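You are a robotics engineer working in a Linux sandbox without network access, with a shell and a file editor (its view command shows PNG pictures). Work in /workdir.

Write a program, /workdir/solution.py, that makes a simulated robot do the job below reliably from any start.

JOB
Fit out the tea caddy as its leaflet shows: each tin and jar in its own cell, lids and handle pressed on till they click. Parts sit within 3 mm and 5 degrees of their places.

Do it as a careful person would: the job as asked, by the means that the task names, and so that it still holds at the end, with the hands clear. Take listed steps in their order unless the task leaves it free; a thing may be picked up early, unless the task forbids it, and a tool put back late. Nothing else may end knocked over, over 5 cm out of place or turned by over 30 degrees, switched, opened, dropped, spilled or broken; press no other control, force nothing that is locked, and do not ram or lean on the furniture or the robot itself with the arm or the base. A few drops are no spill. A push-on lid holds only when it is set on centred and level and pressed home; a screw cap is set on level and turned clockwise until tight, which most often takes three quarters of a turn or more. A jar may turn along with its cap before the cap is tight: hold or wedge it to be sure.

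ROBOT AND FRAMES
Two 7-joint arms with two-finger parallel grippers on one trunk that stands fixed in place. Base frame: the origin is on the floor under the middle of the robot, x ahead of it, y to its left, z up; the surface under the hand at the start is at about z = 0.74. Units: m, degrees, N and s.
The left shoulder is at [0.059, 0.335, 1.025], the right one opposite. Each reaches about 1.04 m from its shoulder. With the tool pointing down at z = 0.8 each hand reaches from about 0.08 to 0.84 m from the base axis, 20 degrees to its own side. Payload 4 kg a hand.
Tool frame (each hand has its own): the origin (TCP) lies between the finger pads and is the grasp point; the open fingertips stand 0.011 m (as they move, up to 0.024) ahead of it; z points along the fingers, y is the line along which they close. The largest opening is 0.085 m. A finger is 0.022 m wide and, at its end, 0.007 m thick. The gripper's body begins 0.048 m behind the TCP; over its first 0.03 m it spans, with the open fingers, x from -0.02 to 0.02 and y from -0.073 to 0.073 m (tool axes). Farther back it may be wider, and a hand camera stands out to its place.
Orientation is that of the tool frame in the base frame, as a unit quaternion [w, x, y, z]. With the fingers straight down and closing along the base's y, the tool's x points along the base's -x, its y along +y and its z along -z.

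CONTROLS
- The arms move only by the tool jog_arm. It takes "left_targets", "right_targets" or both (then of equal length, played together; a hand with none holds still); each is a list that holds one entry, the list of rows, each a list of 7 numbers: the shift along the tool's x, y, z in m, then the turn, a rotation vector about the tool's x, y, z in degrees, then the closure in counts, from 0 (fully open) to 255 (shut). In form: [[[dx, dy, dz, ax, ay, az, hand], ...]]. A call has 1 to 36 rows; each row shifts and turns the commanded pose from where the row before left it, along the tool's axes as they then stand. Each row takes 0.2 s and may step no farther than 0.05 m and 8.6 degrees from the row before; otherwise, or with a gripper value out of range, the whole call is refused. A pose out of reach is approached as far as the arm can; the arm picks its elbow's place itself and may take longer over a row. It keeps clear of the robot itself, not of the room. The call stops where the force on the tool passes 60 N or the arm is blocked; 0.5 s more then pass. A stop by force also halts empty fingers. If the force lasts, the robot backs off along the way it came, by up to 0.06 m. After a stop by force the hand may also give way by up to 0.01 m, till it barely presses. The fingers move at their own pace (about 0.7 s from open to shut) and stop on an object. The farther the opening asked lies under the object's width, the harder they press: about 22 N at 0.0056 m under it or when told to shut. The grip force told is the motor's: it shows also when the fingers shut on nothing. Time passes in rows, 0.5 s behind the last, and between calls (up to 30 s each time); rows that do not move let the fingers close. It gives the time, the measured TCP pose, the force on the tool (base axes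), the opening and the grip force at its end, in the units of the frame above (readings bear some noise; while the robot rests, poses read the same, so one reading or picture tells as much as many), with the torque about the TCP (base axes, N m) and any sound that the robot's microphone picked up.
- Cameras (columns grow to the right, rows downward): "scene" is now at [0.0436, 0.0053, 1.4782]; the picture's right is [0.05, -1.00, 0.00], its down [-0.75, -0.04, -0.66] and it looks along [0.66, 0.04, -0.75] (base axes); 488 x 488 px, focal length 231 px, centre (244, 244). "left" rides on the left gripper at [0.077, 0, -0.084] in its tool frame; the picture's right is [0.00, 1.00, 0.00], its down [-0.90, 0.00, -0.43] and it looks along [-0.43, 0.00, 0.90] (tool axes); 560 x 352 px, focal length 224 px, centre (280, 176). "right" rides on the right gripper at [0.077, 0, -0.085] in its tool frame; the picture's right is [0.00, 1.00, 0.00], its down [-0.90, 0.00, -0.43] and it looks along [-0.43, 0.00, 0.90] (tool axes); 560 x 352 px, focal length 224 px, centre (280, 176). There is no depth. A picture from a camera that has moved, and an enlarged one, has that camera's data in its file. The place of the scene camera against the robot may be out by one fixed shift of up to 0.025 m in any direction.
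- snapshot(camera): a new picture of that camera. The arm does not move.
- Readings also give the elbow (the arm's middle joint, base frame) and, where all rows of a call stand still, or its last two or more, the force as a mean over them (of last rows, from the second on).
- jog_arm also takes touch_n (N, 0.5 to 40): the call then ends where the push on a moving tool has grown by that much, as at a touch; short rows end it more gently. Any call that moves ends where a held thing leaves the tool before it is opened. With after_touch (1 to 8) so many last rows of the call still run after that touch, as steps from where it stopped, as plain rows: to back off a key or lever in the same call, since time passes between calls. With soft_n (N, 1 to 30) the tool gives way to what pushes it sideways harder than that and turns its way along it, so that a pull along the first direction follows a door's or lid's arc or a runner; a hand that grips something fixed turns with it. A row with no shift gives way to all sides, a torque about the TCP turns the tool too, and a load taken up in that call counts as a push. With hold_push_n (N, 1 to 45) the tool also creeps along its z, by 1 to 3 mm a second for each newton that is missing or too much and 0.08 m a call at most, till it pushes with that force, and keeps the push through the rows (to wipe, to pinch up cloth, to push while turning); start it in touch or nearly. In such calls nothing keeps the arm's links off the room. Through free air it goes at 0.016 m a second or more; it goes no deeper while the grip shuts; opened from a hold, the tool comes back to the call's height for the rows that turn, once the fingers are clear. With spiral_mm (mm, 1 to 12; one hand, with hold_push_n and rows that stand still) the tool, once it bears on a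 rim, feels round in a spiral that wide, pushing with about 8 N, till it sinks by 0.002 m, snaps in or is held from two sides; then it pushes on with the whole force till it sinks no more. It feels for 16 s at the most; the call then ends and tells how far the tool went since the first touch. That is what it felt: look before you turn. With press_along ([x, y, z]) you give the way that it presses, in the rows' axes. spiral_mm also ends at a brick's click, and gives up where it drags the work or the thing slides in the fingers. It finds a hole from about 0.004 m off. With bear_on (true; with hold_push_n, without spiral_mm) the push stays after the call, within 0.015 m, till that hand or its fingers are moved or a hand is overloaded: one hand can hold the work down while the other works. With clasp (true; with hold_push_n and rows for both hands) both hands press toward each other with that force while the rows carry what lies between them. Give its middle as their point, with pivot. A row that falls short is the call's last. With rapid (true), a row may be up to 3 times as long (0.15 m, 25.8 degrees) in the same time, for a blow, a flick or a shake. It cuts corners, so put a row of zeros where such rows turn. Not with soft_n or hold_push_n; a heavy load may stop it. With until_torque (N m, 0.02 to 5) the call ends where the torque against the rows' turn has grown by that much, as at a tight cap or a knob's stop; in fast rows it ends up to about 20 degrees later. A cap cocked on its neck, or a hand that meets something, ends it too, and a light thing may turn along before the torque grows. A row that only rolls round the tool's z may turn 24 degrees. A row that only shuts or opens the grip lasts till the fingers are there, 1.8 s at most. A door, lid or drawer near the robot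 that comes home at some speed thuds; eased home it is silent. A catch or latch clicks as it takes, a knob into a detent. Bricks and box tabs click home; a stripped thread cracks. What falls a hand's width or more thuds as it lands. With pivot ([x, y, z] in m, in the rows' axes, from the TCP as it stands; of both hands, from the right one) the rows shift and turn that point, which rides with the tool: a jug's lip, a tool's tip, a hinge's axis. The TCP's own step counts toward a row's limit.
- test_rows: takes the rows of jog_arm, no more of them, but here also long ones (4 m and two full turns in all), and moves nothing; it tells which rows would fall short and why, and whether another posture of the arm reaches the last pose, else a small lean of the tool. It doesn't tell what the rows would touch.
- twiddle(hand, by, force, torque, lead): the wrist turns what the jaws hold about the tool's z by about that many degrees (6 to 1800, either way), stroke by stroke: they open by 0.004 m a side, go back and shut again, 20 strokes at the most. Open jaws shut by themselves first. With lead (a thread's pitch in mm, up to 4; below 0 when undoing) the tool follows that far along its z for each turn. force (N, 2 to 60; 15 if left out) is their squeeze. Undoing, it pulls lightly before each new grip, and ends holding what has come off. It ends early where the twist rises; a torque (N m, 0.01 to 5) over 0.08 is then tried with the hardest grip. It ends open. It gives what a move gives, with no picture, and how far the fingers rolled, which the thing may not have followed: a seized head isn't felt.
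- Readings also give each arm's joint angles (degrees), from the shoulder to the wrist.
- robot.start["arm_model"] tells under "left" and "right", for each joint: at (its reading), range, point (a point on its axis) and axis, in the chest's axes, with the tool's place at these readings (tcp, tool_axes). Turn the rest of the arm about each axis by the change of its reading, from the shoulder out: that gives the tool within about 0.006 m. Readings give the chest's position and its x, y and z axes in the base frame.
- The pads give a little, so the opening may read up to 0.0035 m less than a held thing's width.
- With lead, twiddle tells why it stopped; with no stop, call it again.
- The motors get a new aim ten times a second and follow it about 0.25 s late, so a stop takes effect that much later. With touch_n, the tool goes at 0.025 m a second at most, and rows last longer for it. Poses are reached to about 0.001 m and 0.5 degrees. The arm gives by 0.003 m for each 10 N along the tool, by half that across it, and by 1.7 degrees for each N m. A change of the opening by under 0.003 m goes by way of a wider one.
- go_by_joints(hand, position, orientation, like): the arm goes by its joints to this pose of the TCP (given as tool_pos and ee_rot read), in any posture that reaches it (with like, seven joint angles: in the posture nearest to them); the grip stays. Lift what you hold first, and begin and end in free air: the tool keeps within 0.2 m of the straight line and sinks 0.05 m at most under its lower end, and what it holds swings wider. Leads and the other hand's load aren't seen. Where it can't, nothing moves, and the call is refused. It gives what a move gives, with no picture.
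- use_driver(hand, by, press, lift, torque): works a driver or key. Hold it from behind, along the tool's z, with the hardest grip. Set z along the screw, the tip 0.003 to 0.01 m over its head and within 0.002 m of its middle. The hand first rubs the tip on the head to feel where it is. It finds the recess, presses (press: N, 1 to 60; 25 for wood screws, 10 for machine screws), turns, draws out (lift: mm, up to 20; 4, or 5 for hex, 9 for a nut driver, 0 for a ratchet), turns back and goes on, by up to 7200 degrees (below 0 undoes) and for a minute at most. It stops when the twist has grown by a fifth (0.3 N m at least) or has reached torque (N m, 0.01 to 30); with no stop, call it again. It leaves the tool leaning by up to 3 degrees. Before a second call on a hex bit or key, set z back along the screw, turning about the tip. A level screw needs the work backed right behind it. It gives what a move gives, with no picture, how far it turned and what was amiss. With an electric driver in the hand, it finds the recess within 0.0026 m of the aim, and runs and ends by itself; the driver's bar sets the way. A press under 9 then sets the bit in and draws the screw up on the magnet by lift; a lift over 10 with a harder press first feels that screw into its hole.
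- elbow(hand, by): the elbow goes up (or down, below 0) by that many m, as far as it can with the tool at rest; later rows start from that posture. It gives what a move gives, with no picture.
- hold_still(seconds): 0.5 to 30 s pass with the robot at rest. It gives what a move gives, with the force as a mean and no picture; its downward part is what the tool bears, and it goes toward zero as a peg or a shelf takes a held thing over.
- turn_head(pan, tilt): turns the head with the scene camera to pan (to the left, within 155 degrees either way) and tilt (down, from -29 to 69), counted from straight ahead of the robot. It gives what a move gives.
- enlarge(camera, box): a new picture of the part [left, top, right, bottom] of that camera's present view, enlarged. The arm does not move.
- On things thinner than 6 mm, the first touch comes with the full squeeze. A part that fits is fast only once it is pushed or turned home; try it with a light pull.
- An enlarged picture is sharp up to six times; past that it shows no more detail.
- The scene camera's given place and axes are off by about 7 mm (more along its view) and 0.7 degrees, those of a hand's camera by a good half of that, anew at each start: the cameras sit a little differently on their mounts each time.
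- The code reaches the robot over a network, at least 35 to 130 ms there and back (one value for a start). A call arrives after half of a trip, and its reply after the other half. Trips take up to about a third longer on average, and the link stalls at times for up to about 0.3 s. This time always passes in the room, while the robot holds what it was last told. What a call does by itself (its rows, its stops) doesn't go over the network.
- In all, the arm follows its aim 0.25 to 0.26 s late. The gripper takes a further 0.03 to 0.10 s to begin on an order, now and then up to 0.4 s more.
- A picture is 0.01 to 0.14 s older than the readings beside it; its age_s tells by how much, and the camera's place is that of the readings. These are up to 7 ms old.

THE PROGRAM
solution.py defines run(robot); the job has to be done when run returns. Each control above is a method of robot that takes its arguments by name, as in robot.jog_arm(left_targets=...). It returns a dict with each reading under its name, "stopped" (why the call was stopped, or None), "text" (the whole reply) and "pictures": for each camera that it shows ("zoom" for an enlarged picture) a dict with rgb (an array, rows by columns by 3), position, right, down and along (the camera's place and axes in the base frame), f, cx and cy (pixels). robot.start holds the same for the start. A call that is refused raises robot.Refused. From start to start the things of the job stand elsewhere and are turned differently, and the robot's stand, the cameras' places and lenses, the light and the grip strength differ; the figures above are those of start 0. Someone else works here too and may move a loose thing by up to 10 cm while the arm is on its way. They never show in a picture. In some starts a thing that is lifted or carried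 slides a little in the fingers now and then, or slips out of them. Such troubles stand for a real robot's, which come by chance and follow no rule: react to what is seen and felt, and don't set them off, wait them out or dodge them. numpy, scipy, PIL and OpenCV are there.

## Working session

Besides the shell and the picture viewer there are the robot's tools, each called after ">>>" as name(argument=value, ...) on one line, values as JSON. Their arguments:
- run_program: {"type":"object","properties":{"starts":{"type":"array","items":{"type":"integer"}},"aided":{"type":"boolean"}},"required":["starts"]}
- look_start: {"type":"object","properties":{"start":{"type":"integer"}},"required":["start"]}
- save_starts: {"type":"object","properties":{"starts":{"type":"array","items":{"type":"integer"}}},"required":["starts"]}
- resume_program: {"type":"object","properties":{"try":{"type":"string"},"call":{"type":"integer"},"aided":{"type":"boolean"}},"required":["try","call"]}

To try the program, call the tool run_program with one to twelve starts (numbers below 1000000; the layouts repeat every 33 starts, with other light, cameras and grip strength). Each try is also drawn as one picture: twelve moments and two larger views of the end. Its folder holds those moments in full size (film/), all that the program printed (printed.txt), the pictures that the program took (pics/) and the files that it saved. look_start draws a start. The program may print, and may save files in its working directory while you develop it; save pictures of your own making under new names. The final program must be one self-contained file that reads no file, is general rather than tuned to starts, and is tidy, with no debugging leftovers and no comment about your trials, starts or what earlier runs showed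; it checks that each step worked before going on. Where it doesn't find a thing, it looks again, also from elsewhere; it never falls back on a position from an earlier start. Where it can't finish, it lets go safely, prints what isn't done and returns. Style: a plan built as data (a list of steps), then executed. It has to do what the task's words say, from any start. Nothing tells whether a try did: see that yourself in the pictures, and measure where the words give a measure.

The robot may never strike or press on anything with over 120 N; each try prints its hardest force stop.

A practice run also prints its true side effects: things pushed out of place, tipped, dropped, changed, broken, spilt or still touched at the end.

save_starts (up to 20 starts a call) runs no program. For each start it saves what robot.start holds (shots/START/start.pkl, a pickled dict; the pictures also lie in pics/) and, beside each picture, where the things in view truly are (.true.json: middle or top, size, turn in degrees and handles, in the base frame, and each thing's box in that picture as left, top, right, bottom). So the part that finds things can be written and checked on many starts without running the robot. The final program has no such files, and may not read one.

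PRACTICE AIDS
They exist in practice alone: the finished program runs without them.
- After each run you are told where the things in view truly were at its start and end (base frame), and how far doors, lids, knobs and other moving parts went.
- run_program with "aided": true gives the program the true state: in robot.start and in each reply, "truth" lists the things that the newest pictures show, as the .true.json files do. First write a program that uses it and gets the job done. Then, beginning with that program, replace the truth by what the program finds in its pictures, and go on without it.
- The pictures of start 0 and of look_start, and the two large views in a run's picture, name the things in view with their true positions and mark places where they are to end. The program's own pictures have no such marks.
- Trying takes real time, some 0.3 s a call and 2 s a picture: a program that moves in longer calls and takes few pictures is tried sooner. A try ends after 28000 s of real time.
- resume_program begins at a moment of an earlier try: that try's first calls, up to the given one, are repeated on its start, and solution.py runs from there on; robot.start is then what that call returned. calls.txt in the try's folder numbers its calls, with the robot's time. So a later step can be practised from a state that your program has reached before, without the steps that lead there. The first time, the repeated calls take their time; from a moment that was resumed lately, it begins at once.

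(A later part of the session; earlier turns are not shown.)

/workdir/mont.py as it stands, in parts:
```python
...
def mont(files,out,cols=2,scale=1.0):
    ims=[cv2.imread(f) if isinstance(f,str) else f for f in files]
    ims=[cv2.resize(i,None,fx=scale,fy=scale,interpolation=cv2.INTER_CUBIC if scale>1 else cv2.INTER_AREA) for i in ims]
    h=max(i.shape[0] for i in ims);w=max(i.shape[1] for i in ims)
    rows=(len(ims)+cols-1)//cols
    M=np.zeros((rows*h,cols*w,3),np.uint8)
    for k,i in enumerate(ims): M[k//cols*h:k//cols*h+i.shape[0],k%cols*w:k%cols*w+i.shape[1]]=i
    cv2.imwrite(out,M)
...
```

```bash
cd /workdir && cat tab.py && python3 tab.py | head -80; cat shots/0/pics/*scene*.true.json | head -c 3000; ls shots/0 shots/0/pics; cat show.py mont.py
```

```text
import json,glob,pickle
for s in range(33):
    th={}
    for c in ['scene','left','right']:
        d=json.load(open(f'shots/{s}/pics/000_{c}.true.json'))
        for t in d['things']:
            th[(t['name'],tuple(t['centre']))]=t
    p=pickle.load(open(f'shots/{s}/start.pkl','rb'))
    print('==',s,p['left_tool_pos'],p['right_tool_pos'],p['chest position'],p['head pan, tilt'],p['pictures']['scene']['f'],p['pictures']['left']['f'])
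    print('   '+'; '.join(f"{k[0].replace(' tea tin','').replace(' jar','').replace(' divider','')} {k[1][0]:.3f},{k[1][1]:.3f},{t['foot_top_z'][0]:.3f}"+(f" y{t['yaw']:.0f}" if ('div' in k[0] or 'caddy' in k[0] or 'handle' in k[0]) else '')+(f" {t['size']}" if ('caddy' in k[0] or 'handle' in k[0]) else '')+(f" TILT{t['tilt']}" if t['tilt'] else '') for k,t in sorted(th.items())))
== 0 [0.5182, 0.1635, 0.9898] [0.495, -0.2246, 0.9929] [-0.0, -0.0, 1.0248] [3.1, 49.0] 231.0 224.1
   black 0.644,-0.305,0.745; cocoa 0.789,-0.376,0.740; coffee 0.546,-0.156,0.745; green 0.425,-0.081,0.740; honey 0.839,-0.284,0.740; lemon 0.919,-0.171,0.740; long 0.699,0.410,0.746 y-90; mint 0.691,-0.447,0.740; short 0.605,0.350,0.746 y0; short 0.605,0.410,0.746 y0; short 0.605,0.470,0.746 y0; sugar 0.650,-0.173,0.745; tea caddy 0.468,0.113,0.740 y-170 [0.278, 0.131, 0.042]; tin lid 0.446,-0.188,0.740; tin lid 0.560,-0.256,0.745; tin lid 0.682,-0.004,0.740
== 1 [0.4406, 0.1316, 1.0708] [0.4924, -0.2304, 1.0028] [-0.0001, 0.0001, 1.0248] [0.8, 53.3] 233.9 224.1
   black 0.719,-0.162,0.745; cocoa 0.722,0.001,0.740; coffee 0.831,-0.231,0.740; green 0.869,-0.434,0.740; honey 0.580,-0.256,0.745; lemon 0.720,-0.234,0.745; long 0.699,0.360,0.746 y-90; mint 0.719,-0.086,0.740; short 0.605,0.300,0.746 y0; short 0.605,0.360,0.746 y0; short 0.605,0.420,0.746 y0; sugar 0.442,-0.181,0.740; tea caddy 0.511,0.063,0.740 y161 [0.278, 0.131, 0.042]; tin lid 0.364,-0.188,0.740; tin lid 0.570,-0.163,0.745; tin lid 0.679,-0.473,0.740
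== 2 [0.5101, 0.1875, 1.0056] [0.4777, -0.2595, 1.0132] [0.0001, 0.0, 1.0248] [3.6, 53.6] 226.9 224.1
   black 0.720,-0.291,0.745; cocoa 0.624,-0.255,0.745; coffee 0.640,-0.328,0.745; green 0.901,-0.310,0.740; honey 0.883,-0.221,0.740; lemon 0.697,0.082,0.740; long 0.699,0.410,0.746 y-90; mint 0.361,-0.119,0.740; short 0.605,0.350,0.746 y0; short 0.605,0.410,0.746 y0; short 0.605,0.470,0.746 y0; sugar 0.716,-0.119,0.745; tea caddy 0.455,0.067,0.740 y6 [0.278, 0.131, 0.042]; tin lid 0.449,-0.107,0.740; tin lid 0.467,-0.232,0.740; tin lid 0.816,-0.377,0.740
== 3 [0.5076, 0.1936, 1.044] [0.494, -0.2269, 1.0665] [0.0, 0.0001, 1.0248] [2.7, 57.6] 243.4 224.1
   black 0.844,-0.188,0.740; cocoa 0.890,-0.279,0.740; coffee 0.650,-0.266,0.745; green 0.677,0.080,0.740; honey 0.809,-0.306,0.740; lemon 0.720,-0.184,0.745; long 0.699,0.410,0.746 y-90; mint 0.720,-0.328,0.745; short 0.605,0.350,0.746 y0; short 0.605,0.410,0.746 y0; short 0.605,0.470,0.746 y0; sugar 0.369,-0.214,0.740; tea caddy 0.471,0.142,0.740 y175 [0.278, 0.131, 0.042]; tin lid 0.412,-0.088,0.740; tin lid 0.565,-0.010,0.740; tin lid 0.663,-0.442,0.740
== 4 [0.5002, 0.2127, 1.0614] [0.5006, -0.2118, 1.0418] [-0.0001, -0.0001, 1.0246] [3.0, 54.9] 247.6 224.1
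   black 0.386,-0.203,0.740; cocoa 0.642,-0.447,0.740; coffee 0.834,-0.218,0.740; green 0.720,-0.112,0.745; honey 0.636,-0.329,0.745; lemon 0.724,-0.446,0.740; long 0.699,0.410,0.746 y-90; mint 0.847,-0.372,0.740; short 0.605,0.350,0.746 y0; short 0.605,0.410,0.746 y0; short 0.605,0.470,0.746 y0; sugar 0.640,-0.177,0.745; tea caddy 0.529,0.122,0.740 y18 [0.278, 0.131, 0.042]; tin lid 0.419,-0.302,0.740; tin lid 0.446,-0.115,0.740; tin lid 0.561,-0.125,0.745
== 5 [0.4257, 0.1732, 1.0634] [0.4318, -0.1586, 1.0702] [-0.0, -0.0, 1.0248] [0.8, 56.1] 226.7 224.1
   black 0.659,-0.430,0.740; cocoa 0.414,-0.079,0.740; coffee 0.714,-0.003,0.740; green 0.715,0.153,0.740; honey 0.716,0.075,0.740; lemon 0.850,-0.321,0.740; long 0.699,0.410,0.746 y-90; mint 0.493,-0.400,0.740; short 0.605,0.350,0.746 y0; short 0.605,0.410,0.746 y0; short 0.605,0.470,0.746 y0; sugar 0.703,-0.166,0.745; tea caddy 0.580,0.095,0.740 y-90 [0.278, 0.131, 0.042]; tin lid 0.459,0.210,0.740; tin lid 0.566,-0.106,0.745; tin lid 0.716,-0.256,0.745
== 6 [0.4142, 0.1996, 1.0897] [0.5064, -0.1977, 1.0113] [-0.0, 0.0001, 1.0249] [2.6, 53.8] 193.1 224.1
   black 0.692,-0.444,0.740; cocoa 0.599,-0.119,0.745; coffee 0.580,-0.320,0.745; green 0.720,-0.112,0.745; honey 0.703,0.076,0.740; lemon 0.456,0.044,0.740; long 0.699,0.410,0.746 y-90; mint 0.418,-0.222,0.740; short 0.605,0.350,0.746 y0; short 0.605,0.410,0.746 y0; short 0.605,0.470,0.746 y0; sugar 0.718,-0.020,0.740; tea caddy 0.580,0.095,0.740 y-90 [0.278, 0.131, 0.042]; tin lid 0.355,-0.348,0.740; tin lid 0.607,-0.433,0.740; tin lid 0.861,-0.194,0.740
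== 7 [0.4297, 0.1641, 1.0727] [0.5491, -0.3032, 0.9875] [-0.0002, 0.0001, 1.0248] [0.7, 47.5] 206.4 224.1
   black 0.837,-0.167,0.740; cocoa 0.450,0.151,0.740; coffee 0.813,-0.373,0.740; green 0.702,-0.001,0.740; honey 0.464,-0.116,0.740; lemon 0.845,-0.276,0.740; long 0.699,0.410,0.746 y-90; mint 0.369,-0.192,0.740; short 0.605,0.350,0.746 y0; short 0.605,0.410,0.746 y0; short 0.605,0.470,0.746 y0; sugar 0.640,-0.112,0.745; tea caddy 0.580,0.095,0.740 y-90 [0.278, 0.131, 0.042]; tin lid 0.565,-0.220,0.745; tin lid 0.669,-0.440,0.740; tin lid 0.706,-0.221,0.745
== 8 [0.423, 0.1809, 1.0801] [0.4847, -0.2458, 0.9937] [0.0, 0.0, 1.0248] [7.5, 52.2] 202.8 224.1
   black 0.836,-0.310,0.740; cocoa 0.497,-0.333,0.740; coffee 0.710,-0.128,0.745; green 0.387,0.016,0.740; honey 0.711,0.046,0.740; lemon 0.728,-0.396,0.740; long 0.705,0.464,0.746 y-90; mint 0.794,-0.178,0.740; short 0.611,0.404,0.746 y0; short 0.611,0.464,0.746 y0; short 0.611,0.524,0.746 y0; sugar 0.717,0.138,0.740; tea caddy 0.580,0.145,0.740 y-90 [0.278, 0.131, 0.042]; tin lid 0.351,-0.059,0.740; tin lid 0.608,-0.197,0.745; tin lid 0.694,-0.258,0.745
== 9 [0.4347, 0.1495, 1.0484] [0.4871, -0.241, 1.0177] [0.0001, -0.0001, 1.0249] [1.2, 55.7] 228.7 224.1
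   black 0.770,-0.256,0.745; cocoa 0.745,0.115,0.740; coffee 0.498,-0.359,0.740; green 0.875,-0.290,0.740; honey 0.690,-0.256,0.745; lemon 0.614,-0.110,0.745; long 0.749,0.410,0.746 y-90; mint 0.604,-0.227,0.745; short 0.655,0.350,0.746 y0; short 0.655,0.410,0.746 y0; short 0.655,0.470,0.746 y0; sugar 0.726,-0.175,0.745; tea caddy 0.530,0.114,0.740 y21 [0.278, 0.131, 0.042]; tin lid 0.437,-0.154,0.740; tin lid 0.721,-0.101,0.745; tin lid 0.873,-0.175,0.740
== 10 [0.5124, 0.1807, 0.9964] [0.5053, -0.1998, 1.0134] [-0.0002, 0.0001, 1.0249] [1.7, 54.0] 221.5 224.1
   black 0.645,-0.243,0.745; cocoa 0.444,-0.113,0.740; coffee 0.360,-0.182,0.740; green 0.699,0.200,0.740; honey 0.739,-0.442,0.740; lemon 0.826,-0.294,0.740; long 0.699,0.410,0.746 y-90; mint 0.650,-0.149,0.745; short 0.605,0.350,0.746 y0; short 0.605,0.410,0.746 y0; short 0.605,0.470,0.746 y0; sugar 0.710,0.068,0.740; tea caddy 0.580,0.095,0.740 y-90 [0.278, 0.131, 0.042]; tin lid 0.447,0.088,0.740; tin lid 0.460,-0.413,0.740; tin lid 0.869,-0.182,0.740
== 11 [0.4998, 0.2135, 0.9943] [0.5021, -0.3025, 1.0356] [-0.0002, -0.0, 1.0248] [-3.2, 56.5] 224.8 224.1
   black 0.626,-0.078,0.740; cocoa 0.401,-0.492,0.740; coffee 0.909,-0.269,0.740; green 0.666,0.042,0.740; honey 0.713,-0.085,0.740; lemon 0.760,-0.479,0.740; long 0.699,0.360,0.746 y-90; mint 0.359,-0.263,0.740; short 0.605,0.300,0.746 y0; short 0.605,0.360,0.746 y0; short 0.605,0.420,0.746 y0; sugar 0.735,-0.209,0.745; tea caddy 0.455,0.060,0.740 y-5 [0.278, 0.131, 0.042]; tin lid 0.447,-0.298,0.740; tin lid 0.449,-0.119,0.740; tin lid 0.829,-0.228,0.740
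== 12 [0.5046, 0.2016, 1.0138] [0.5121, -0.2617, 1.0215] [-0.0, 0.0001, 1.0248] [2.1, 52.0] 243.1 224.1
   black 0.883,-0.268,0.740; cocoa 0.427,-0.123,0.740; coffee 0.378,-0.262,0.740; green 0.723,-0.022,0.740; honey 0.640,-0.256,0.745; lemon 0.627,-0.108,0.745; long 0.699,0.410,0.746 y-90; mint 0.718,-0.268,0.745; short 0.605,0.350,0.746 y0; short 0.605,0.410,0.746 y0; short 0.605,0.470,0.746 y0; sugar 0.712,0.112,0.740; tea caddy 0.447,0.111,0.740 y34 [0.278, 0.131, 0.042]; tin lid 0.648,0.027,0.740; tin lid 0.669,0.207,0.740; tin lid 0.839,-0.166,0.740
== 13 [0.5015, 0.2096, 1.0277] [0.5, -0.2134, 1.0589] [-0.0, 0.0, 1.0249] [1.5, 51.5] 187.8 224.1
   black 0.562,-0.430,0.740; cocoa 0.835,-0.184,0.740; coffee 0.593,-0.332,0.745; green 0.720,-0.112,0.745; honey 0.875,-0.366,0.740; lemon 0.705,-0.033,0.740; long 0.699,0.410,0.746 y-90; mint 0.644,-0.210,0.745; short 0.605,0.350,0.746 y0; short 0.605,0.410,0.746 y0; short 0.605,0.470,0.746 y0; sugar 0.447,-0.262,0.740; tea caddy 0.580,0.095,0.740 y-90 [0.278, 0.131, 0.042]; tin lid 0.457,0.108,0.740; tin lid 0.556,-0.117,0.745; tin lid 0.560,-0.256,0.745
== 14 [0.4437, 0.1203, 1.0601] [0.4871, -0.2413, 1.0285] [-0.0, -0.0, 1.0248] [0.1, 48.3] 187.6 224.1
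   black 0.705,-0.408,0.740; cocoa 0.473,-0.175,0.740; coffee 0.386,-0.161,0.740; green 0.595,-0.447,0.740; honey 0.710,-0.280,0.745; lemon 0.834,-0.276,0.740; long 0.699,0.410,0.746 y-90; mint 0.821,-0.375,0.740; short 0.605,0.350,0.746 y0; short 0.605,0.410,0.746 y0; short 0.605,0.470,0.746 y0; sugar 0.402,-0.077,0.740; tea caddy 0.534,0.079,0.740 y167 [0.278, 0.131, 0.042]; tin lid 0.439,-0.338,0.740; tin lid 0.560,-0.112,0.745; tin lid 0.706,-0.186,0.745
== 15 [0.4797, 0.2558, 1.0316] [0.4922, -0.2309, 1.0338] [-0.0001, 0.0, 1.0249] [1.9, 53.7] 224.9 224.1
   black 0.648,-0.327,0.745; cocoa 0.667,-0.106,0.745; coffee 0.359,-0.239,0.740; green 0.431,-0.102,0.740; honey 0.640,-0.256,0.745; lemon 0.720,-0.184,0.745; long 0.699,0.410,0.746 y-90; mint 0.522,-0.420,0.740; short 0.605,0.350,0.746 y0; short 0.605,0.410,0.746 y0; short 0.605,0.470,0.746 y0; sugar 0.473,0.034,0.740; tea caddy 0.647,0.101,0.740 y-92 [0.278, 0.131, 0.042]; tin lid 0.566,-0.150,0.745; tin lid 0.725,-0.299,0.745; tin lid 0.826,-0.168,0.740
== 16 [0.4279, 0.168, 1.0941] [0.4841, -0.2471, 1.0678] [0.0, -0.0001, 1.025] [2.1, 61.1] 208.2 224.1
   black 0.409,-0.171,0.740; cocoa 0.640,-0.126,0.745; coffee 0.587,-0.316,0.745; green 0.740,-0.408,0.740; honey 0.531,-0.430,0.740; lemon 0.877,-0.283,0.740; long 0.699,0.410,0.746 y-90; mint 0.386,-0.364,0.740; short 0.605,0.350,0.746 y0; short 0.605,0.410,0.746 y0; short 0.605,0.470,0.746 y0; sugar 0.683,-0.021,0.740; tea caddy 0.567,0.132,0.740 y-179 [0.278, 0.131, 0.042]; tin lid 0.582,0.010,0.740; tin lid 0.673,-0.254,0.745; tin lid 0.820,-0.177,0.740
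== 17 [0.467, 0.2785, 1.0493] [0.4436, -0.1215, 1.0692] [-0.0002, -0.0001, 1.0247] [3.7, 48.6] 250.2 224.1
   black 0.720,-0.256,0.745; cocoa 0.551,-0.155,0.745; coffee 0.463,-0.354,0.740; green 0.569,-0.250,0.745; honey 0.441,-0.098,0.740; lemon 0.707,0.176,0.740; long 0.699,0.410,0.746 y-90; mint 0.842,-0.179,0.740; short 0.605,0.350,0.746 y0; short 0.605,0.410,0.746 y0; short 0.605,0.470,0.746 y0; sugar 0.674,-0.160,0.745; tea caddy 0.580,0.095,0.740 y-90 [0.278, 0.131, 0.042]; tin lid 0.452,-0.270,0.740; tin lid 0.599,-0.414,0.740; tin lid 0.681,-0.436,0.740
== 18 [0.437, 0.1437, 1.0663] [0.4746, -0.2653, 1.0901] [0.0, 0.0, 1.0248] [-3.1, 57.4] 231.5 224.1
   black 0.846,-0.336,0.740; cocoa 0.881,-0.221,0.740; coffee 0.574,-0.378,0.745; green 0.702,-0.045,0.740; honey 0.623,-0.314,0.745; lemon 0.827,-0.427,0.740; long 0.699,0.360,0.746 y-90; mint 0.639,-0.216,0.745; short 0.605,0.300,0.746 y0; short 0.605,0.360,0.746 y0; short 0.605,0.420,0.746 y0; sugar 0.355,-0.433,0.740; tea caddy 0.557,0.044,0.740 y-87 [0.278, 0.131, 0.042]; tin lid 0.459,-0.152,0.740; tin lid 0.536,-0.496,0.740; tin lid 0.559,-0.173,0.745
== 19 [0.5154, 0.1726, 0.9934] [0.469, -0.275, 1.0224] [0.0, 0.0002, 1.025] [-1.0, 56.7] 202.3 224.1
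   black 0.437,-0.218,0.740; cocoa 0.640,-0.234,0.745; coffee 0.810,-0.465,0.740; green 0.583,-0.151,0.745; honey 0.537,-0.478,0.740; lemon 0.925,-0.296,0.740; long 0.699,0.360,0.746 y-90; mint 0.823,-0.237,0.740; short 0.605,0.300,0.746 y0; short 0.605,0.360,0.746 y0; short 0.605,0.420,0.746 y0; sugar 0.683,-0.053,0.740; tea caddy 0.569,0.094,0.740 y-10 [0.278, 0.131, 0.042]; tin lid 0.362,-0.322,0.740; tin lid 0.437,-0.352,0.740; tin lid 0.656,-0.483,0.740
== 20 [0.4972, 0.219, 1.0516] [0.5003, -0.2125, 1.0389] [0.0001, 0.0001, 1.0248] [1.4, 50.9] 184.8 224.1
   black 0.789,-0.417,0.740; cocoa 0.690,-0.040,0.740; coffee 0.666,-0.329,0.745; green 0.411,-0.050,0.740; honey 0.665,-0.204,0.745; lemon 0.723,-0.127,0.745; long 0.699,0.410,0.746 y-90; mint 0.798,-0.250,0.740; short 0.605,0.350,0.746 y0; short 0.605,0.410,0.746 y0; short 0.605,0.470,0.746 y0; sugar 0.640,-0.112,0.745; tea caddy 0.565,0.107,0.740 y-162 [0.278, 0.131, 0.042]; tin lid 0.444,-0.363,0.740; tin lid 0.557,-0.125,0.745; tin lid 0.560,-0.256,0.745
== 21 [0.526, 0.1369, 1.0277] [0.4572, -0.2944, 1.0707] [-0.0, -0.0001, 1.0249] [4.5, 45.1] 196.9 224.1
   black 0.597,-0.329,0.745; cocoa 0.370,-0.324,0.740; coffee 0.629,-0.424,0.740; green 0.720,-0.112,0.745; honey 0.827,-0.416,0.740; lemon 0.555,-0.141,0.745; long 0.699,0.410,0.746 y-90; mint 0.863,-0.190,0.740; short 0.605,0.350,0.746 y0; short 0.605,0.410,0.746 y0; short 0.605,0.470,0.746 y0; sugar 0.826,-0.287,0.740; tea caddy 0.514,0.121,0.740 y-11 [0.278, 0.131, 0.042]; tin lid 0.459,-0.109,0.740; tin lid 0.638,-0.102,0.745; tin lid 0.641,-0.206,0.745
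== 22 [0.4473, 0.1066, 1.0831] [0.5562, -0.3153, 0.9877] [-0.0001, 0.0001, 1.0249] [-0.7, 53.2] 251.4 224.1
   black 0.839,-0.305,0.740; cocoa 0.343,-0.283,0.740; coffee 0.622,-0.480,0.740; green 0.683,-0.277,0.745; honey 0.776,-0.475,0.740; lemon 0.838,-0.387,0.740; long 0.699,0.360,0.746 y-90; mint 0.599,-0.307,0.745; short 0.605,0.300,0.746 y0; short 0.605,0.360,0.746 y0; short 0.605,0.420,0.746 y0; sugar 0.702,-0.190,0.745; tea caddy 0.659,0.051,0.740 y-85 [0.278, 0.131, 0.042]; tin lid 0.445,-0.310,0.740; tin lid 0.495,-0.025,0.740; tin lid 0.560,-0.162,0.745
== 23 [0.4183, 0.191, 1.082] [0.424, -0.1784, 1.0697] [-0.0, -0.0001, 1.0248] [-0.4, 48.8] 186.2 224.1
   black 0.602,-0.428,0.740; cocoa 0.500,-0.389,0.740; coffee 0.704,-0.191,0.745; green 0.452,0.005,0.740; honey 0.380,-0.228,0.740; lemon 0.836,-0.331,0.740; long 0.699,0.410,0.746 y-90; mint 0.716,-0.286,0.745; short 0.605,0.350,0.746 y0; short 0.605,0.410,0.746 y0; short 0.605,0.470,0.746 y0; sugar 0.415,-0.110,0.740; tea caddy 0.609,0.094,0.740 y-100 [0.278, 0.131, 0.042]; tin lid 0.560,-0.256,0.745; tin lid 0.590,-0.102,0.745; tin lid 0.620,-0.191,0.745
== 24 [0.5193, 0.1602, 1.0257] [0.5052, -0.2001, 1.0419] [-0.0001, -0.0, 1.0245] [2.8, 52.1] 233.1 224.1
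   black 0.828,-0.328,0.740; cocoa 0.706,-0.146,0.745; coffee 0.699,-0.405,0.740; green 0.806,-0.172,0.740; honey 0.711,-0.315,0.745; lemon 0.406,-0.066,0.740; long 0.699,0.410,0.746 y-90; mint 0.458,-0.230,0.740; short 0.605,0.350,0.746 y0; short 0.605,0.410,0.746 y0; short 0.605,0.470,0.746 y0; sugar 0.715,-0.014,0.740; tea caddy 0.580,0.095,0.740 y-90 [0.278, 0.131, 0.042]; tin lid 0.450,0.092,0.740; tin lid 0.606,-0.253,0.745; tin lid 0.709,0.089,0.740
== 25 [0.4231, 0.1802, 1.0884] [0.4798, -0.2551, 1.0173] [0.0001, 0.0, 1.0246] [1.7, 48.2] 248.4 224.1
   black 0.373,-0.240,0.740; cocoa 0.589,-0.281,0.745; coffee 0.864,-0.189,0.740; green 0.652,-0.101,0.745; honey 0.650,-0.446,0.740; lemon 0.453,-0.114,0.740; long 0.699,0.410,0.746 y-90; mint 0.549,-0.133,0.745; short 0.605,0.350,0.746 y0; short 0.605,0.410,0.746 y0; short 0.605,0.470,0.746 y0; sugar 0.671,0.068,0.740; tea caddy 0.467,0.163,0.740 y-7 [0.278, 0.131, 0.042]; tin lid 0.524,-0.433,0.740; tin lid 0.554,0.023,0.740; tin lid 0.630,-0.187,0.745
== 26 [0.5082, 0.3673, 1.0428] [0.4558, -0.0577, 1.018] [-0.0001, -0.0001, 1.0247] [5.4, 50.8] 210.6 224.1
   black 0.730,-0.229,0.745; cocoa 0.839,-0.201,0.740; coffee 0.871,-0.089,0.740; green 0.706,0.078,0.740; honey 0.566,-0.078,0.745; lemon 0.452,-0.070,0.740; long 0.699,0.510,0.746 y-90; mint 0.520,-0.337,0.740; short 0.605,0.450,0.746 y0; short 0.605,0.510,0.746 y0; short 0.605,0.570,0.746 y0; sugar 0.450,0.070,0.740; tea caddy 0.522,0.223,0.740 y-3 [0.278, 0.131, 0.042]; tin lid 0.434,-0.195,0.740; tin lid 0.682,-0.330,0.740; tin lid 0.718,-0.069,0.745
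== 27 [0.5054, 0.371, 1.0516] [0.5356, -0.0913, 0.9988] [-0.0, 0.0003, 1.0248] [6.5, 55.6] 214.8 224.1
   black 0.821,-0.157,0.740; cocoa 0.825,-0.317,0.740; coffee 0.671,0.044,0.740; green 0.720,-0.062,0.745; honey 0.461,0.082,0.740; lemon 0.655,-0.128,0.745; long 0.699,0.460,0.746 y-90; mint 0.654,-0.377,0.740; short 0.605,0.400,0.746 y0; short 0.605,0.460,0.746 y0; short 0.605,0.520,0.746 y0; sugar 0.632,-0.257,0.745; tea caddy 0.507,0.211,0.740 y176 [0.278, 0.131, 0.042]; tin lid 0.456,-0.354,0.740; tin lid 0.463,-0.036,0.740; tin lid 0.734,-0.146,0.745
== 28 [0.5139, 0.176, 1.0226] [0.5017, -0.2082, 1.0167] [-0.0001, 0.0, 1.0246] [3.0, 54.0] 188.4 224.1
   black 0.932,-0.198,0.740; cocoa 0.648,-0.257,0.745; coffee 0.813,-0.402,0.740; green 0.848,-0.231,0.740; honey 0.721,-0.119,0.745; lemon 0.720,-0.184,0.745; long 0.699,0.410,0.746 y-90; mint 0.654,-0.448,0.740; short 0.605,0.350,0.746 y0; short 0.605,0.410,0.746 y0; short 0.605,0.470,0.746 y0; sugar 0.397,-0.228,0.740; tea caddy 0.570,0.054,0.740 y-19 [0.278, 0.131, 0.042]; tin lid 0.397,-0.137,0.740; tin lid 0.560,-0.256,0.745; tin lid 0.636,-0.110,0.745
== 29 [0.4242, 0.1783, 1.0934] [0.4844, -0.2469, 1.0687] [0.0, -0.0001, 1.0249] [2.4, 49.2] 253.5 224.1
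   black 0.825,-0.296,0.740; cocoa 0.448,0.126,0.740; coffee 0.600,-0.446,0.740; green 0.633,-0.172,0.745; honey 0.602,-0.322,0.745; lemon 0.711,-0.204,0.745; long 0.699,0.410,0.746 y-90; mint 0.713,-0.111,0.745; short 0.605,0.350,0.746 y0; short 0.605,0.410,0.746 y0; short 0.605,0.470,0.746 y0; sugar 0.858,-0.201,0.740; tea caddy 0.580,0.095,0.740 y-90 [0.278, 0.131, 0.042]; tin lid 0.555,-0.106,0.745; tin lid 0.706,0.073,0.740; tin lid 0.716,-0.010,0.740
== 30 [0.42, 0.1869, 1.0752] [0.4243, -0.1774, 1.0627] [0.0, 0.0001, 1.0249] [3.5, 54.6] 201.1 224.1
   black 0.605,-0.203,0.745; cocoa 0.789,-0.171,0.740; coffee 0.680,-0.288,0.745; green 0.406,-0.147,0.740; honey 0.634,-0.394,0.740; lemon 0.790,-0.271,0.740; long 0.699,0.460,0.746 y-90; mint 0.465,-0.349,0.740; short 0.605,0.400,0.746 y0; short 0.605,0.460,0.746 y0; short 0.605,0.520,0.746 y0; sugar 0.673,-0.095,0.745; tea caddy 0.591,0.203,0.740 y171 [0.278, 0.131, 0.042]; tin lid 0.426,-0.004,0.740; tin lid 0.612,0.037,0.740; tin lid 0.727,-0.371,0.740
== 31 [0.487, 0.2405, 0.9885] [0.5377, -0.2377, 0.9914] [0.0003, -0.0, 1.0247] [4.7, 47.5] 210.1 224.1
   black 0.455,-0.278,0.740; cocoa 0.828,-0.160,0.740; coffee 0.621,-0.004,0.740; green 0.640,-0.112,0.745; honey 0.702,-0.008,0.740; lemon 0.716,-0.211,0.745; long 0.699,0.410,0.746 y-90; mint 0.720,-0.328,0.745; short 0.605,0.350,0.746 y0; short 0.605,0.410,0.746 y0; short 0.605,0.470,0.746 y0; sugar 0.923,-0.265,0.740; tea caddy 0.525,0.135,0.740 y175 [0.278, 0.131, 0.042]; tin lid 0.497,0.001,0.740; tin lid 0.643,-0.243,0.745; tin lid 0.842,-0.248,0.740
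== 32 [0.4929, 0.2289, 1.0246] [0.5198, -0.1589, 1.01] [-0.0, 0.0001, 1.0249] [3.3, 53.5] 236.7 224.1
   black 0.452,0.015,0.740; cocoa 0.560,0.022,0.740; coffee 0.727,-0.235,0.745; green 0.563,-0.101,0.745; honey 0.653,-0.141,0.745; lemon 0.556,-0.243,0.745; long 0.699,0.460,0.746 y-90; mint 0.788,-0.383,0.740; short 0.605,0.400,0.746 y0; short 0.605,0.460,0.746 y0; short 0.605,0.520,0.746 y0; sugar 0.711,0.014,0.740; tea caddy 0.558,0.161,0.740 y-167 [0.278, 0.131, 0.042]; tin lid 0.368,-0.035,0.740; tin lid 0.528,-0.379,0.740; tin lid 0.834,-0.148,0.740
{"time_s": 0.0, "things": [{"name": "tea caddy", "centre": [0.468, 0.113, 0.761], "size": [0.278, 0.131, 0.042], "yaw": -170.0, "tilt": 0, "foot_top_z": [0.74, 0.782], "box": [209, 247, 252, 319]}, {"name": "short divider", "centre": [0.605, 0.47, 0.766], "size": [0.12, 0.005, 0.04], "yaw": 0.0, "tilt": 0, "foot_top_z": [0.746, 0.786], "box": [135, 233, 148, 260]}, {"name": "short divider", "centre": [0.605, 0.41, 0.766], "size": [0.12, 0.005, 0.04], "yaw": 0.0, "tilt": 0, "foot_top_z": [0.746, 0.786], "box": [151, 233, 163, 261]}, {"name": "short divider", "centre": [0.605, 0.35, 0.766], "size": [0.12, 0.005, 0.04], "yaw": 0.0, "tilt": 0, "foot_top_z": [0.746, 0.786], "box": [166, 233, 177, 261]}, {"name": "long divider", "centre": [0.699, 0.41, 0.766], "size": [0.238, 0.005, 0.04], "yaw": -90.0, "tilt": 0, "foot_top_z": [0.746, 0.786], "box": [135, 226, 192, 232]}, {"name": "black tea tin", "centre": [0.644, -0.305, 0.787], "size": [0.049, 0.049, 0.084], "yaw": -26.0, "tilt": 0, "foot_top_z": [0.745, 0.829], "box": [332, 230, 351, 253]}, {"name": "green tea tin", "centre": [0.425, -0.081, 0.782], "size": [0.049, 0.049, 0.084], "yaw": -51.0, "tilt": 0, "foot_top_z": [0.74, 0.824], "box": [278, 279, 295, 303]}, {"name":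 "mint tea tin", "centre": [0.691, -0.447, 0.782], "size": [0.049, 0.049, 0.084], "yaw": 108.0, "tilt": 0, "foot_top_z": [0.74, 0.824], "box": [364, 225, 385, 246]}, {"name": "lemon tea tin", "centre": [0.919, -0.171, 0.782], "size": [0.049, 0.049, 0.084], "yaw": 112.0, "tilt": 0, "foot_top_z": [0.74, 0.824], "box": [292, 187, 305, 207]}, {"name": "coffee jar", "centre": [0.546, -0.156, 0.781], "size": [0.049, 0.049, 0.072], "yaw": 118.0, "tilt": 0, "foot_top_z": [0.745, 0.817], "box": [296, 252, 313, 273]}, {"name": "cocoa jar", "centre": [0.789, -0.376, 0.776], "size": [0.049, 0.049, 0.072], "yaw": 76.0, "tilt": 0, "foot_top_z": [0.74, 0.812], "box": [342, 222, 354, 228]}, {"name": "sugar jar", "centre": [0.65, -0.173, 0.781], "size": [0.049, 0.049, 0.072], "yaw": 21.0, "tilt": 0, "foot_top_z": [0.745, 0.817], "box": [298, 230, 313, 251]}, {"name": "honey jar", "centre": [0.839, -0.284, 0.776], "size": [0.049, 0.049, 0.072], "yaw": -118.0, "tilt": 0, "foot_top_z": [0.74, 0.812], "box": [319, 201, 333, 218]}, {"name": "tin lid", "centre": [0.446, -0.188, 0.748], "size": [0.051, 0.051, 0.016], "yaw": -102.0, "tilt": 0, "foot_top_z": [0.74, 0.756], "box": [308, 284, 324, 299]}, {"name": "tin lid", "centre": [0.682, -0.004, 0.748], "size": [0.051, 0.051, 0.016], "yaw": 134.0, "tilt": 0, "foot_top_z": [0.74, 0.756], "box": [256, 233, 268, 245]}, {"name": "tin lid", "centre": [0.56, -0.256, 0.753], "size": [0.051, 0.051, 0.016], "yaw": 90.0, "tilt": 0, "foot_top_z": [0.745, 0.761], "box": [323, 258, 338, 271]}]}shots/0:
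pics
start.pkl

shots/0/pics:
000_left.json
000_left.png
000_left.true.json
000_right.json
000_right.png
000_right.true.json
000_scene.json
000_scene.png
000_scene.true.json
import sys,pickle,cv2
from mont import mont
P=pickle.load(open(sys.argv[1]+'/pics.pkl','rb'))
idx=eval(sys.argv[4]) if len(sys.argv)>4 else range(len(P))
ims=[]
for i in idx:
    im=P[i]['rgb'][:,:,::-1].copy(); cv2.putText(im,f"{i} {P[i].get('tag','')}",(3,16),0,0.55,(255,255,0),1); ims.append(im)
mont(ims,'v/a.png',int(sys.argv[2]),float(sys.argv[3]))
import sys,cv2,numpy as np
def mont(files,out,cols=2,scale=1.0):
    ims=[cv2.imread(f) if isinstance(f,str) else f for f in files]
    ims=[cv2.resize(i,None,fx=scale,fy=scale,interpolation=cv2.INTER_CUBIC if scale>1 else cv2.INTER_AREA) for i in ims]
    h=max(i.shape[0] for i in ims);w=max(i.shape[1] for i in ims)
    rows=(len(ims)+cols-1)//cols
    M=np.zeros((rows*h,cols*w,3),np.uint8)
    for k,i in enumerate(ims): M[k//cols*h:k//cols*h+i.shape[0],k%cols*w:k%cols*w+i.shape[1]]=i
    cv2.imwrite(out,M)
if __name__=='__main__':
    mont(sys.argv[4:],sys.argv[1],int(sys.argv[2]),float(sys.argv[3]))
```

View /workdir/start0/pics/000_scene.png

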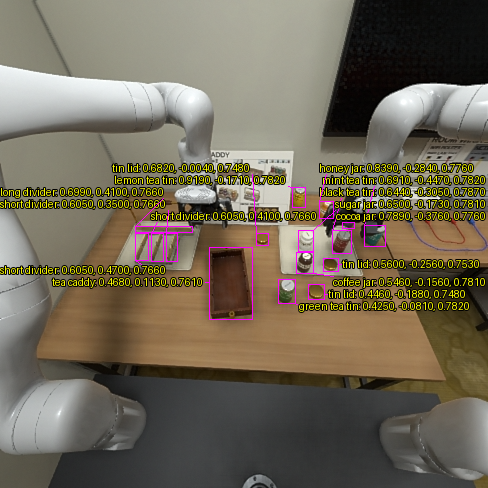

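```bash
cd /workdir && ls runs/004_start0/pics runs/005_start0 runs/007_start0; cat exp/e1.py; python3 - <<'E'
import pickle
for r in ['005','006','007','008','009','010','011']:
    try:
        P=pickle.load(open(f'runs/{r}_start0/pics.pkl','rb'))
        print(r,[(i,p.get('cam'),p.get('tag')) for i,p in enumerate(P)])
    except Exception as e: print(r,e)
p=pickle.load(open('shots/0/start.pkl','rb'))
print([k for k in p]); print(p['arm_model'])
E
```

```text
runs/004_start0/pics:
000_left.json
000_left.png
000_right.json
000_right.png
000_scene.json
000_scene.png
002_scene.json
002_scene.png
003_zoom.json
003_zoom.png
004_zoom.json
004_zoom.png
005_zoom.json
005_zoom.png
006_zoom.json
006_zoom.png
007_zoom.json
007_zoom.png
008_zoom.json
008_zoom.png
009_zoom.json
009_zoom.png
010_zoom.json
010_zoom.png

runs/005_start0:
calls.txt
film
film.png
log.txt
pics
pics.pkl
printed.txt
solution.py

runs/007_start0:
calls.txt
film
film.png
log.txt
pics
pics.pkl
printed.txt
solution.py
def run(robot):
    b=B(robot); t0=time.time()
    b.go('right',[0.35,-0.5,1.05],90)
    b.go('left',[0.5,0.2,1.0],-90)
    for i in range(3):
        b.jog('left',[[0]*7]); b.rep('left',np.array([0.5,0.2,1.0]),-90,0)
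    for i in range(3):
        b.go('left',[0.5,0.2,1.0],-90)
    b.log(b.last['text'])
    C=np.array([0.468,0.113,0.78])
    for a,t,d in [(-170,0,0.14),(-80,0,0.14),(10,0,0.14),(100,0,0.14),(10,25,0.14),(-80,25,0.14),(-80,-15,0.14),(100,-15,0.14)]:
        R=Rtool(a,t); cam=np.array([0.077,0,-0.084]); al=np.array([-0.43,0,0.903])
        p=C-R@(cam+al*0.26)+ R@np.array([0.03,0,0])
        b.go('left',p,a,t); b.go('left',p,a,t)
        pic=b.pic('left')
        u=proj(pic,C); b.pic('left',[u[0]-140,max(0,u[1]-130),u[0]+140,u[1]+100])
    for p,a,t in [([0.6,0.41,0.92],0,0),([0.62,0.41,0.97],0,25),([0.6,0.41,0.95],-90,0)]:
        b.go('left',p,a,t); b.go('left',p,a,t); b.pic('left')
    b.log(time.time()-t0); b.save()
005 [(0, 'left', ''), (1, 'left', ''), (2, 'left', ''), (3, 'left', ''), (4, 'left', ''), (5, 'left', ''), (6, 'left', ''), (7, 'left', ''), (8, 'left', ''), (9, 'left', ''), (10, 'left', ''), (11, 'left', ''), (12, 'left', ''), (13, 'left', ''), (14, 'left', ''), (15, 'left', ''), (16, 'left', ''), (17, 'left', ''), (18, 'left', '')]
006 [(0, 'left', ''), (1, 'left', ''), (2, 'left', ''), (3, 'left', ''), (4, 'left', ''), (5, 'left', ''), (6, 'left', ''), (7, 'scene', '')]
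007 [(0, 'left', 'short'), (1, 'left', 'held0'), (2, 'left', ''), (3, 'left', 'hover'), (4, 'right', ''), (5, 'right', ''), (6, 'right', ''), (7, 'left', ''), (8, 'left', ''), (9, 'left', ''), (10, 'right', ''), (11, 'right', ''), (12, 'left', ''), (13, 'right', '')]
008 [(0, 'right', 'side'), (1, 'right', 'g0'), (2, 'right', 'g90'), (3, 'right', 'g200'), (4, 'left', 'hover'), (5, 'right', '')]
009 [(0, 'right', '(0, 0)'), (1, 'right', '(0.0012, 0)'), (2, 'right', '(0, 0.0012)'), (3, 'right', '(-0.001, -0.001)'), (4, 'right', '(0.002, 0.0015)')]
010 [(0, 'right', ''), (1, 'left', ''), (2, 'left', 'long'), (3, 'right', ''), (4, 'right', ''), (5, 'left', ''), (6, 'right', ''), (7, 'left', ''), (8, 'right', '')]
011 [(0, 'right', 'tin'), (1, 'right', 'held'), (2, 'right', ''), (3, 'right', 'after'), (4, 'right', 'lid'), (5, 'right', 'held'), (6, 'right', ''), (7, 'right', 'after'), (8, 'right', 'jar'), (9, 'right', 'held'), (10, 'right', ''), (11, 'right', 'after'), (12, 'left', 'handle'), (13, 'left', ''), (14, 'left', ''), (15, 'right', ''), (16, 'right', ''), (17, 'right', '')]
['stopped', 'text', 'time_s', 'left_tool_pos', 'left_ee_rot', 'left_force', 'left_wrist_torque', 'left_grip_width', 'left_finger_force', 'left_joint angles', 'left_elbow', 'right_tool_pos', 'right_ee_rot', 'right_force', 'right_wrist_torque', 'right_grip_width', 'right_finger_force', 'right_joint angles', 'right_elbow', 'chest position', 'chest axes', 'head pan, tilt', 'pictures', 'arm_model']
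{'left': {'at': [-5.63, 33.34, -43.36, 80.84, 23.02, 74.85, 141.0], 'range': [[-175.0, 175.0], [-126.0, 126.0], [-175.0, 175.0], [2.0, 145.0], [-175.0, 175.0], [-117.0, 117.0], [-175.0, 175.0]], 'point': [[0.06, 0.33, -0.1284], [0.0595, 0.3353, 0.0], [0.1739, 0.353, 0.1758], [0.2858, 0.3594, 0.3539], [0.439, 0.2279, 0.3019], [0.5184, 0.1635, 0.2742], [0.5183, 0.1634, 0.1067]], 'axis': [[0.0, 0.0, -1.0], [-0.0982, 0.9952, 0.0], [0.5469, 0.054, 0.8355], [0.4995, 0.7799, -0.3773], [0.7504, -0.6071, -0.2614], [0.629, 0.7774, 0.0001], [0.0, 0.0001, -1.0]], 'slides': [False, False, False, False, False, False, False], 'tcp': [0.5183, 0.1634, -0.0353], 'tool_axes': [[-1.0, -0.0004, 0.0], [-0.0004, 1.0, 0.0001], [0.0, 0.0001, -1.0]]}, 'right': {'at': [-23.56, 34.09, -61.28, 88.36, 30.51, 75.72, 138.8], 'range': [[-175.0, 175.0], [-126.0, 126.0], [-175.0, 175.0], [2.0, 145.0], [-175.0, 175.0], [-117.0, 117.0], [-175.0, 175.0]], 'point': [[0.06, -0.33, -0.1284], [0.0579, -0.3349, 0.0], [0.1634, -0.3879, 0.1742], [0.2684, -0.4304, 0.3516], [0.4175, -0.2927, 0.3036], [0.4947, -0.225, 0.2776], [0.4949, -0.2248, 0.1101]], 'axis': [[0.0, 0.0, 1.0], [0.3998, 0.9166, 0.0], [-0.5137, 0.224, -0.8282], [-0.4736, 0.7308, 0.4915], [-0.7298, -0.6381, 0.2455], [-0.6583, 0.7527, -0.0007], [-0.0014, -0.0003, 1.0]], 'slides': [False, False, False, False, False, False, False], 'tcp': [0.4951, -0.2248, -0.0319], 'tool_axes': [[-1.0, 0.0005, -0.0014], [0.0005, 1.0, 0.0003], [0.0014, 0.0003, -1.0]]}}
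```

```bash
cd /workdir && python3 mont.py v/a.png 3 1.0 runs/004_start0/pics/002_scene.png runs/004_start0/pics/00[3-9]_zoom.png runs/004_start0/pics/010_zoom.png; cat runs/004_start0/solution.py | tail -20
```

```text
import numpy as np
from PIL import Image
def run(robot):
    # spread arms
    r=robot.jog_arm(left_targets=[[[0.02,0.04,-0.01,0,0,0,0]]*8],right_targets=[[[0.02,-0.04,-0.01,0,0,0,0]]*8])
    print(r['text'], list(r['pictures']))
    r=robot.snapshot(camera='scene')
    print(r['text'])
    r=robot.enlarge(camera='scene',box=[195,135,300,240])
    print(r['text'],{k:(v.shape if k=='rgb' else v) for k,v in r['pictures']['zoom'].items()})
    r=robot.enlarge(camera='scene',box=[200,145,255,200])
    r=robot.enlarge(camera='scene',box=[245,145,300,200])
    r=robot.enlarge(camera='scene',box=[200,180,255,235])
    r=robot.enlarge(camera='scene',box=[245,180,300,235])
    r=robot.enlarge(camera='scene',box=[185,235,275,325])
    r=robot.enlarge(camera='scene',box=[110,190,210,290])
    r=robot.enlarge(camera='scene',box=[260,180,400,320])
```

View /workdir/v/a.png

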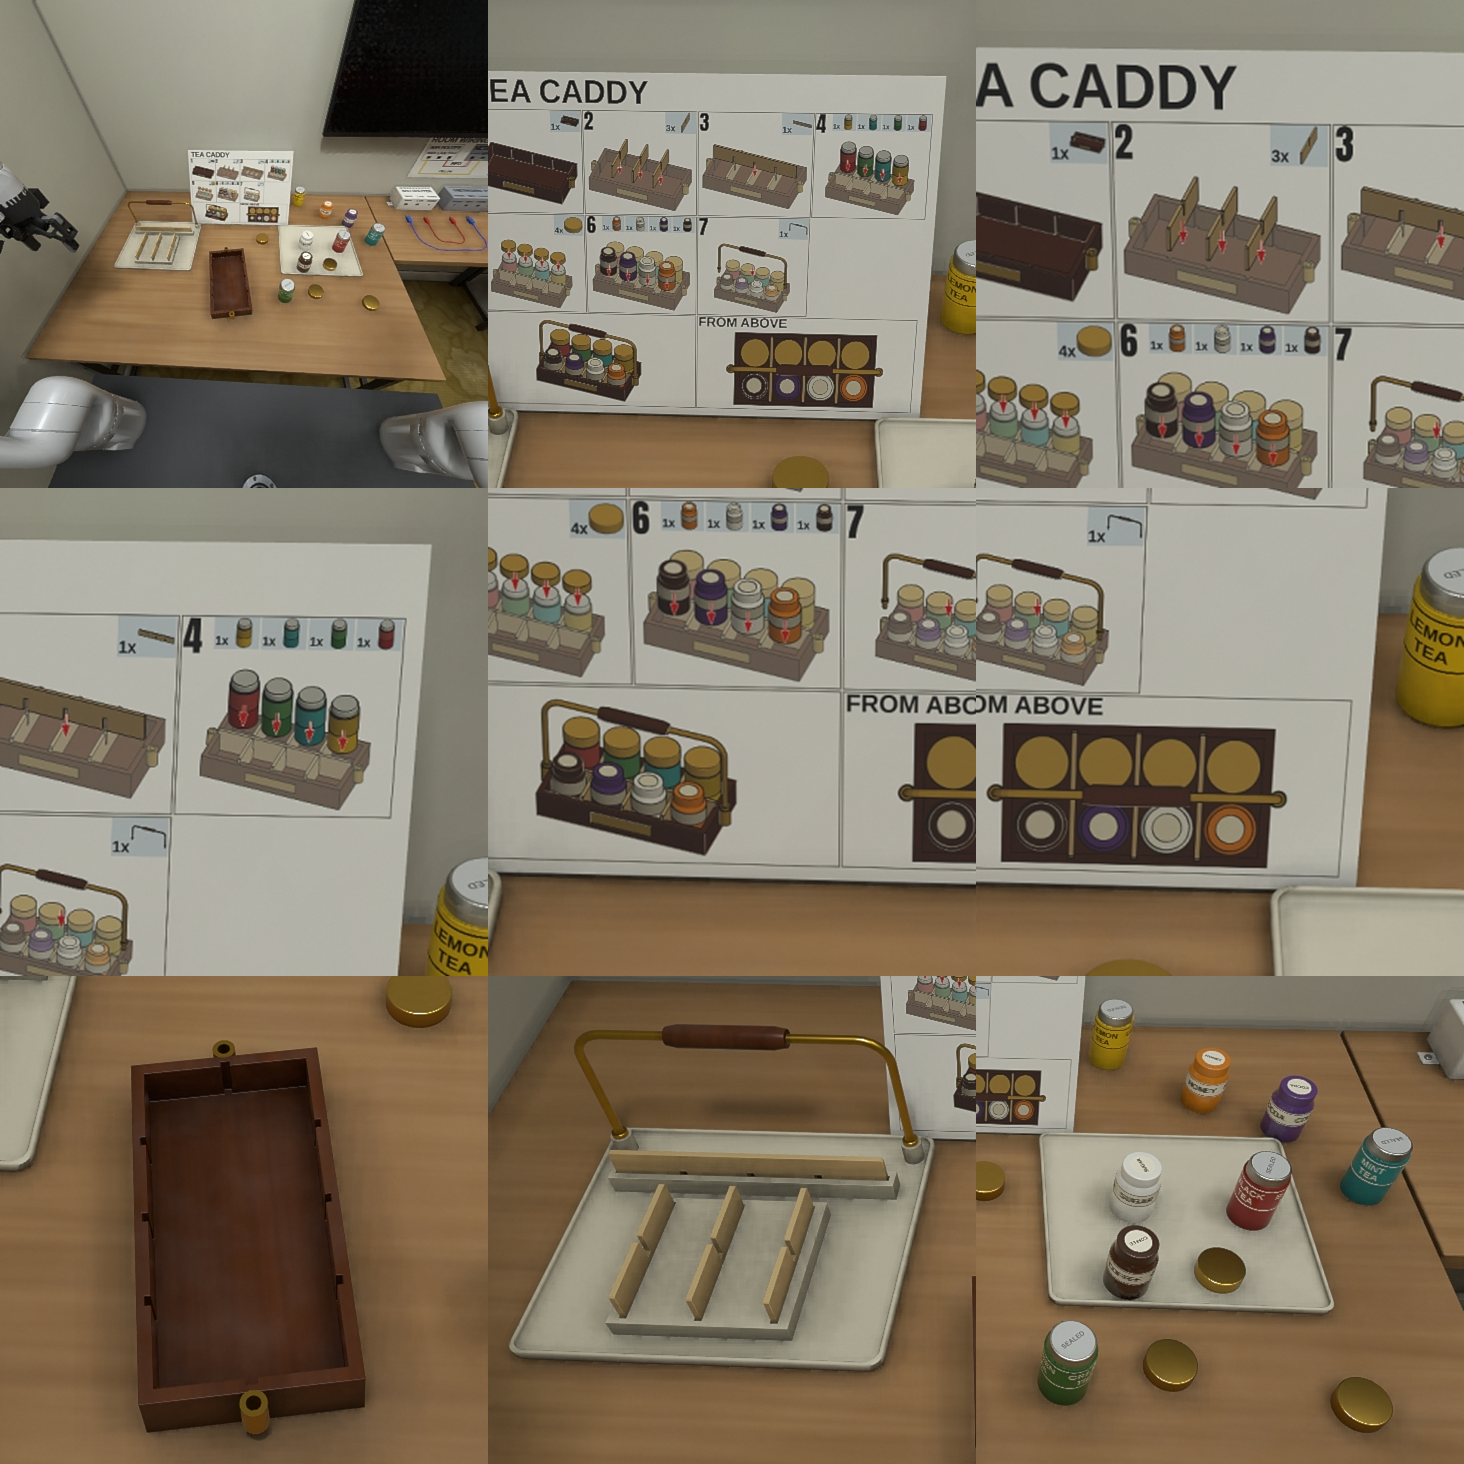

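```bash
cd /workdir && python3 - <<'E'
import pickle,cv2
from mont import mont
ims=[]
for s in range(33):
    p=pickle.load(open(f'shots/{s}/start.pkl','rb'))['pictures']['scene']
    im=p['rgb'][110:350,90:430,::-1].copy(); cv2.putText(im,str(s),(3,16),0,.55,(255,255,0),1); ims.append(im)
mont(ims,'v/a.png',6,0.9)
E
```

```text
(no output)
```

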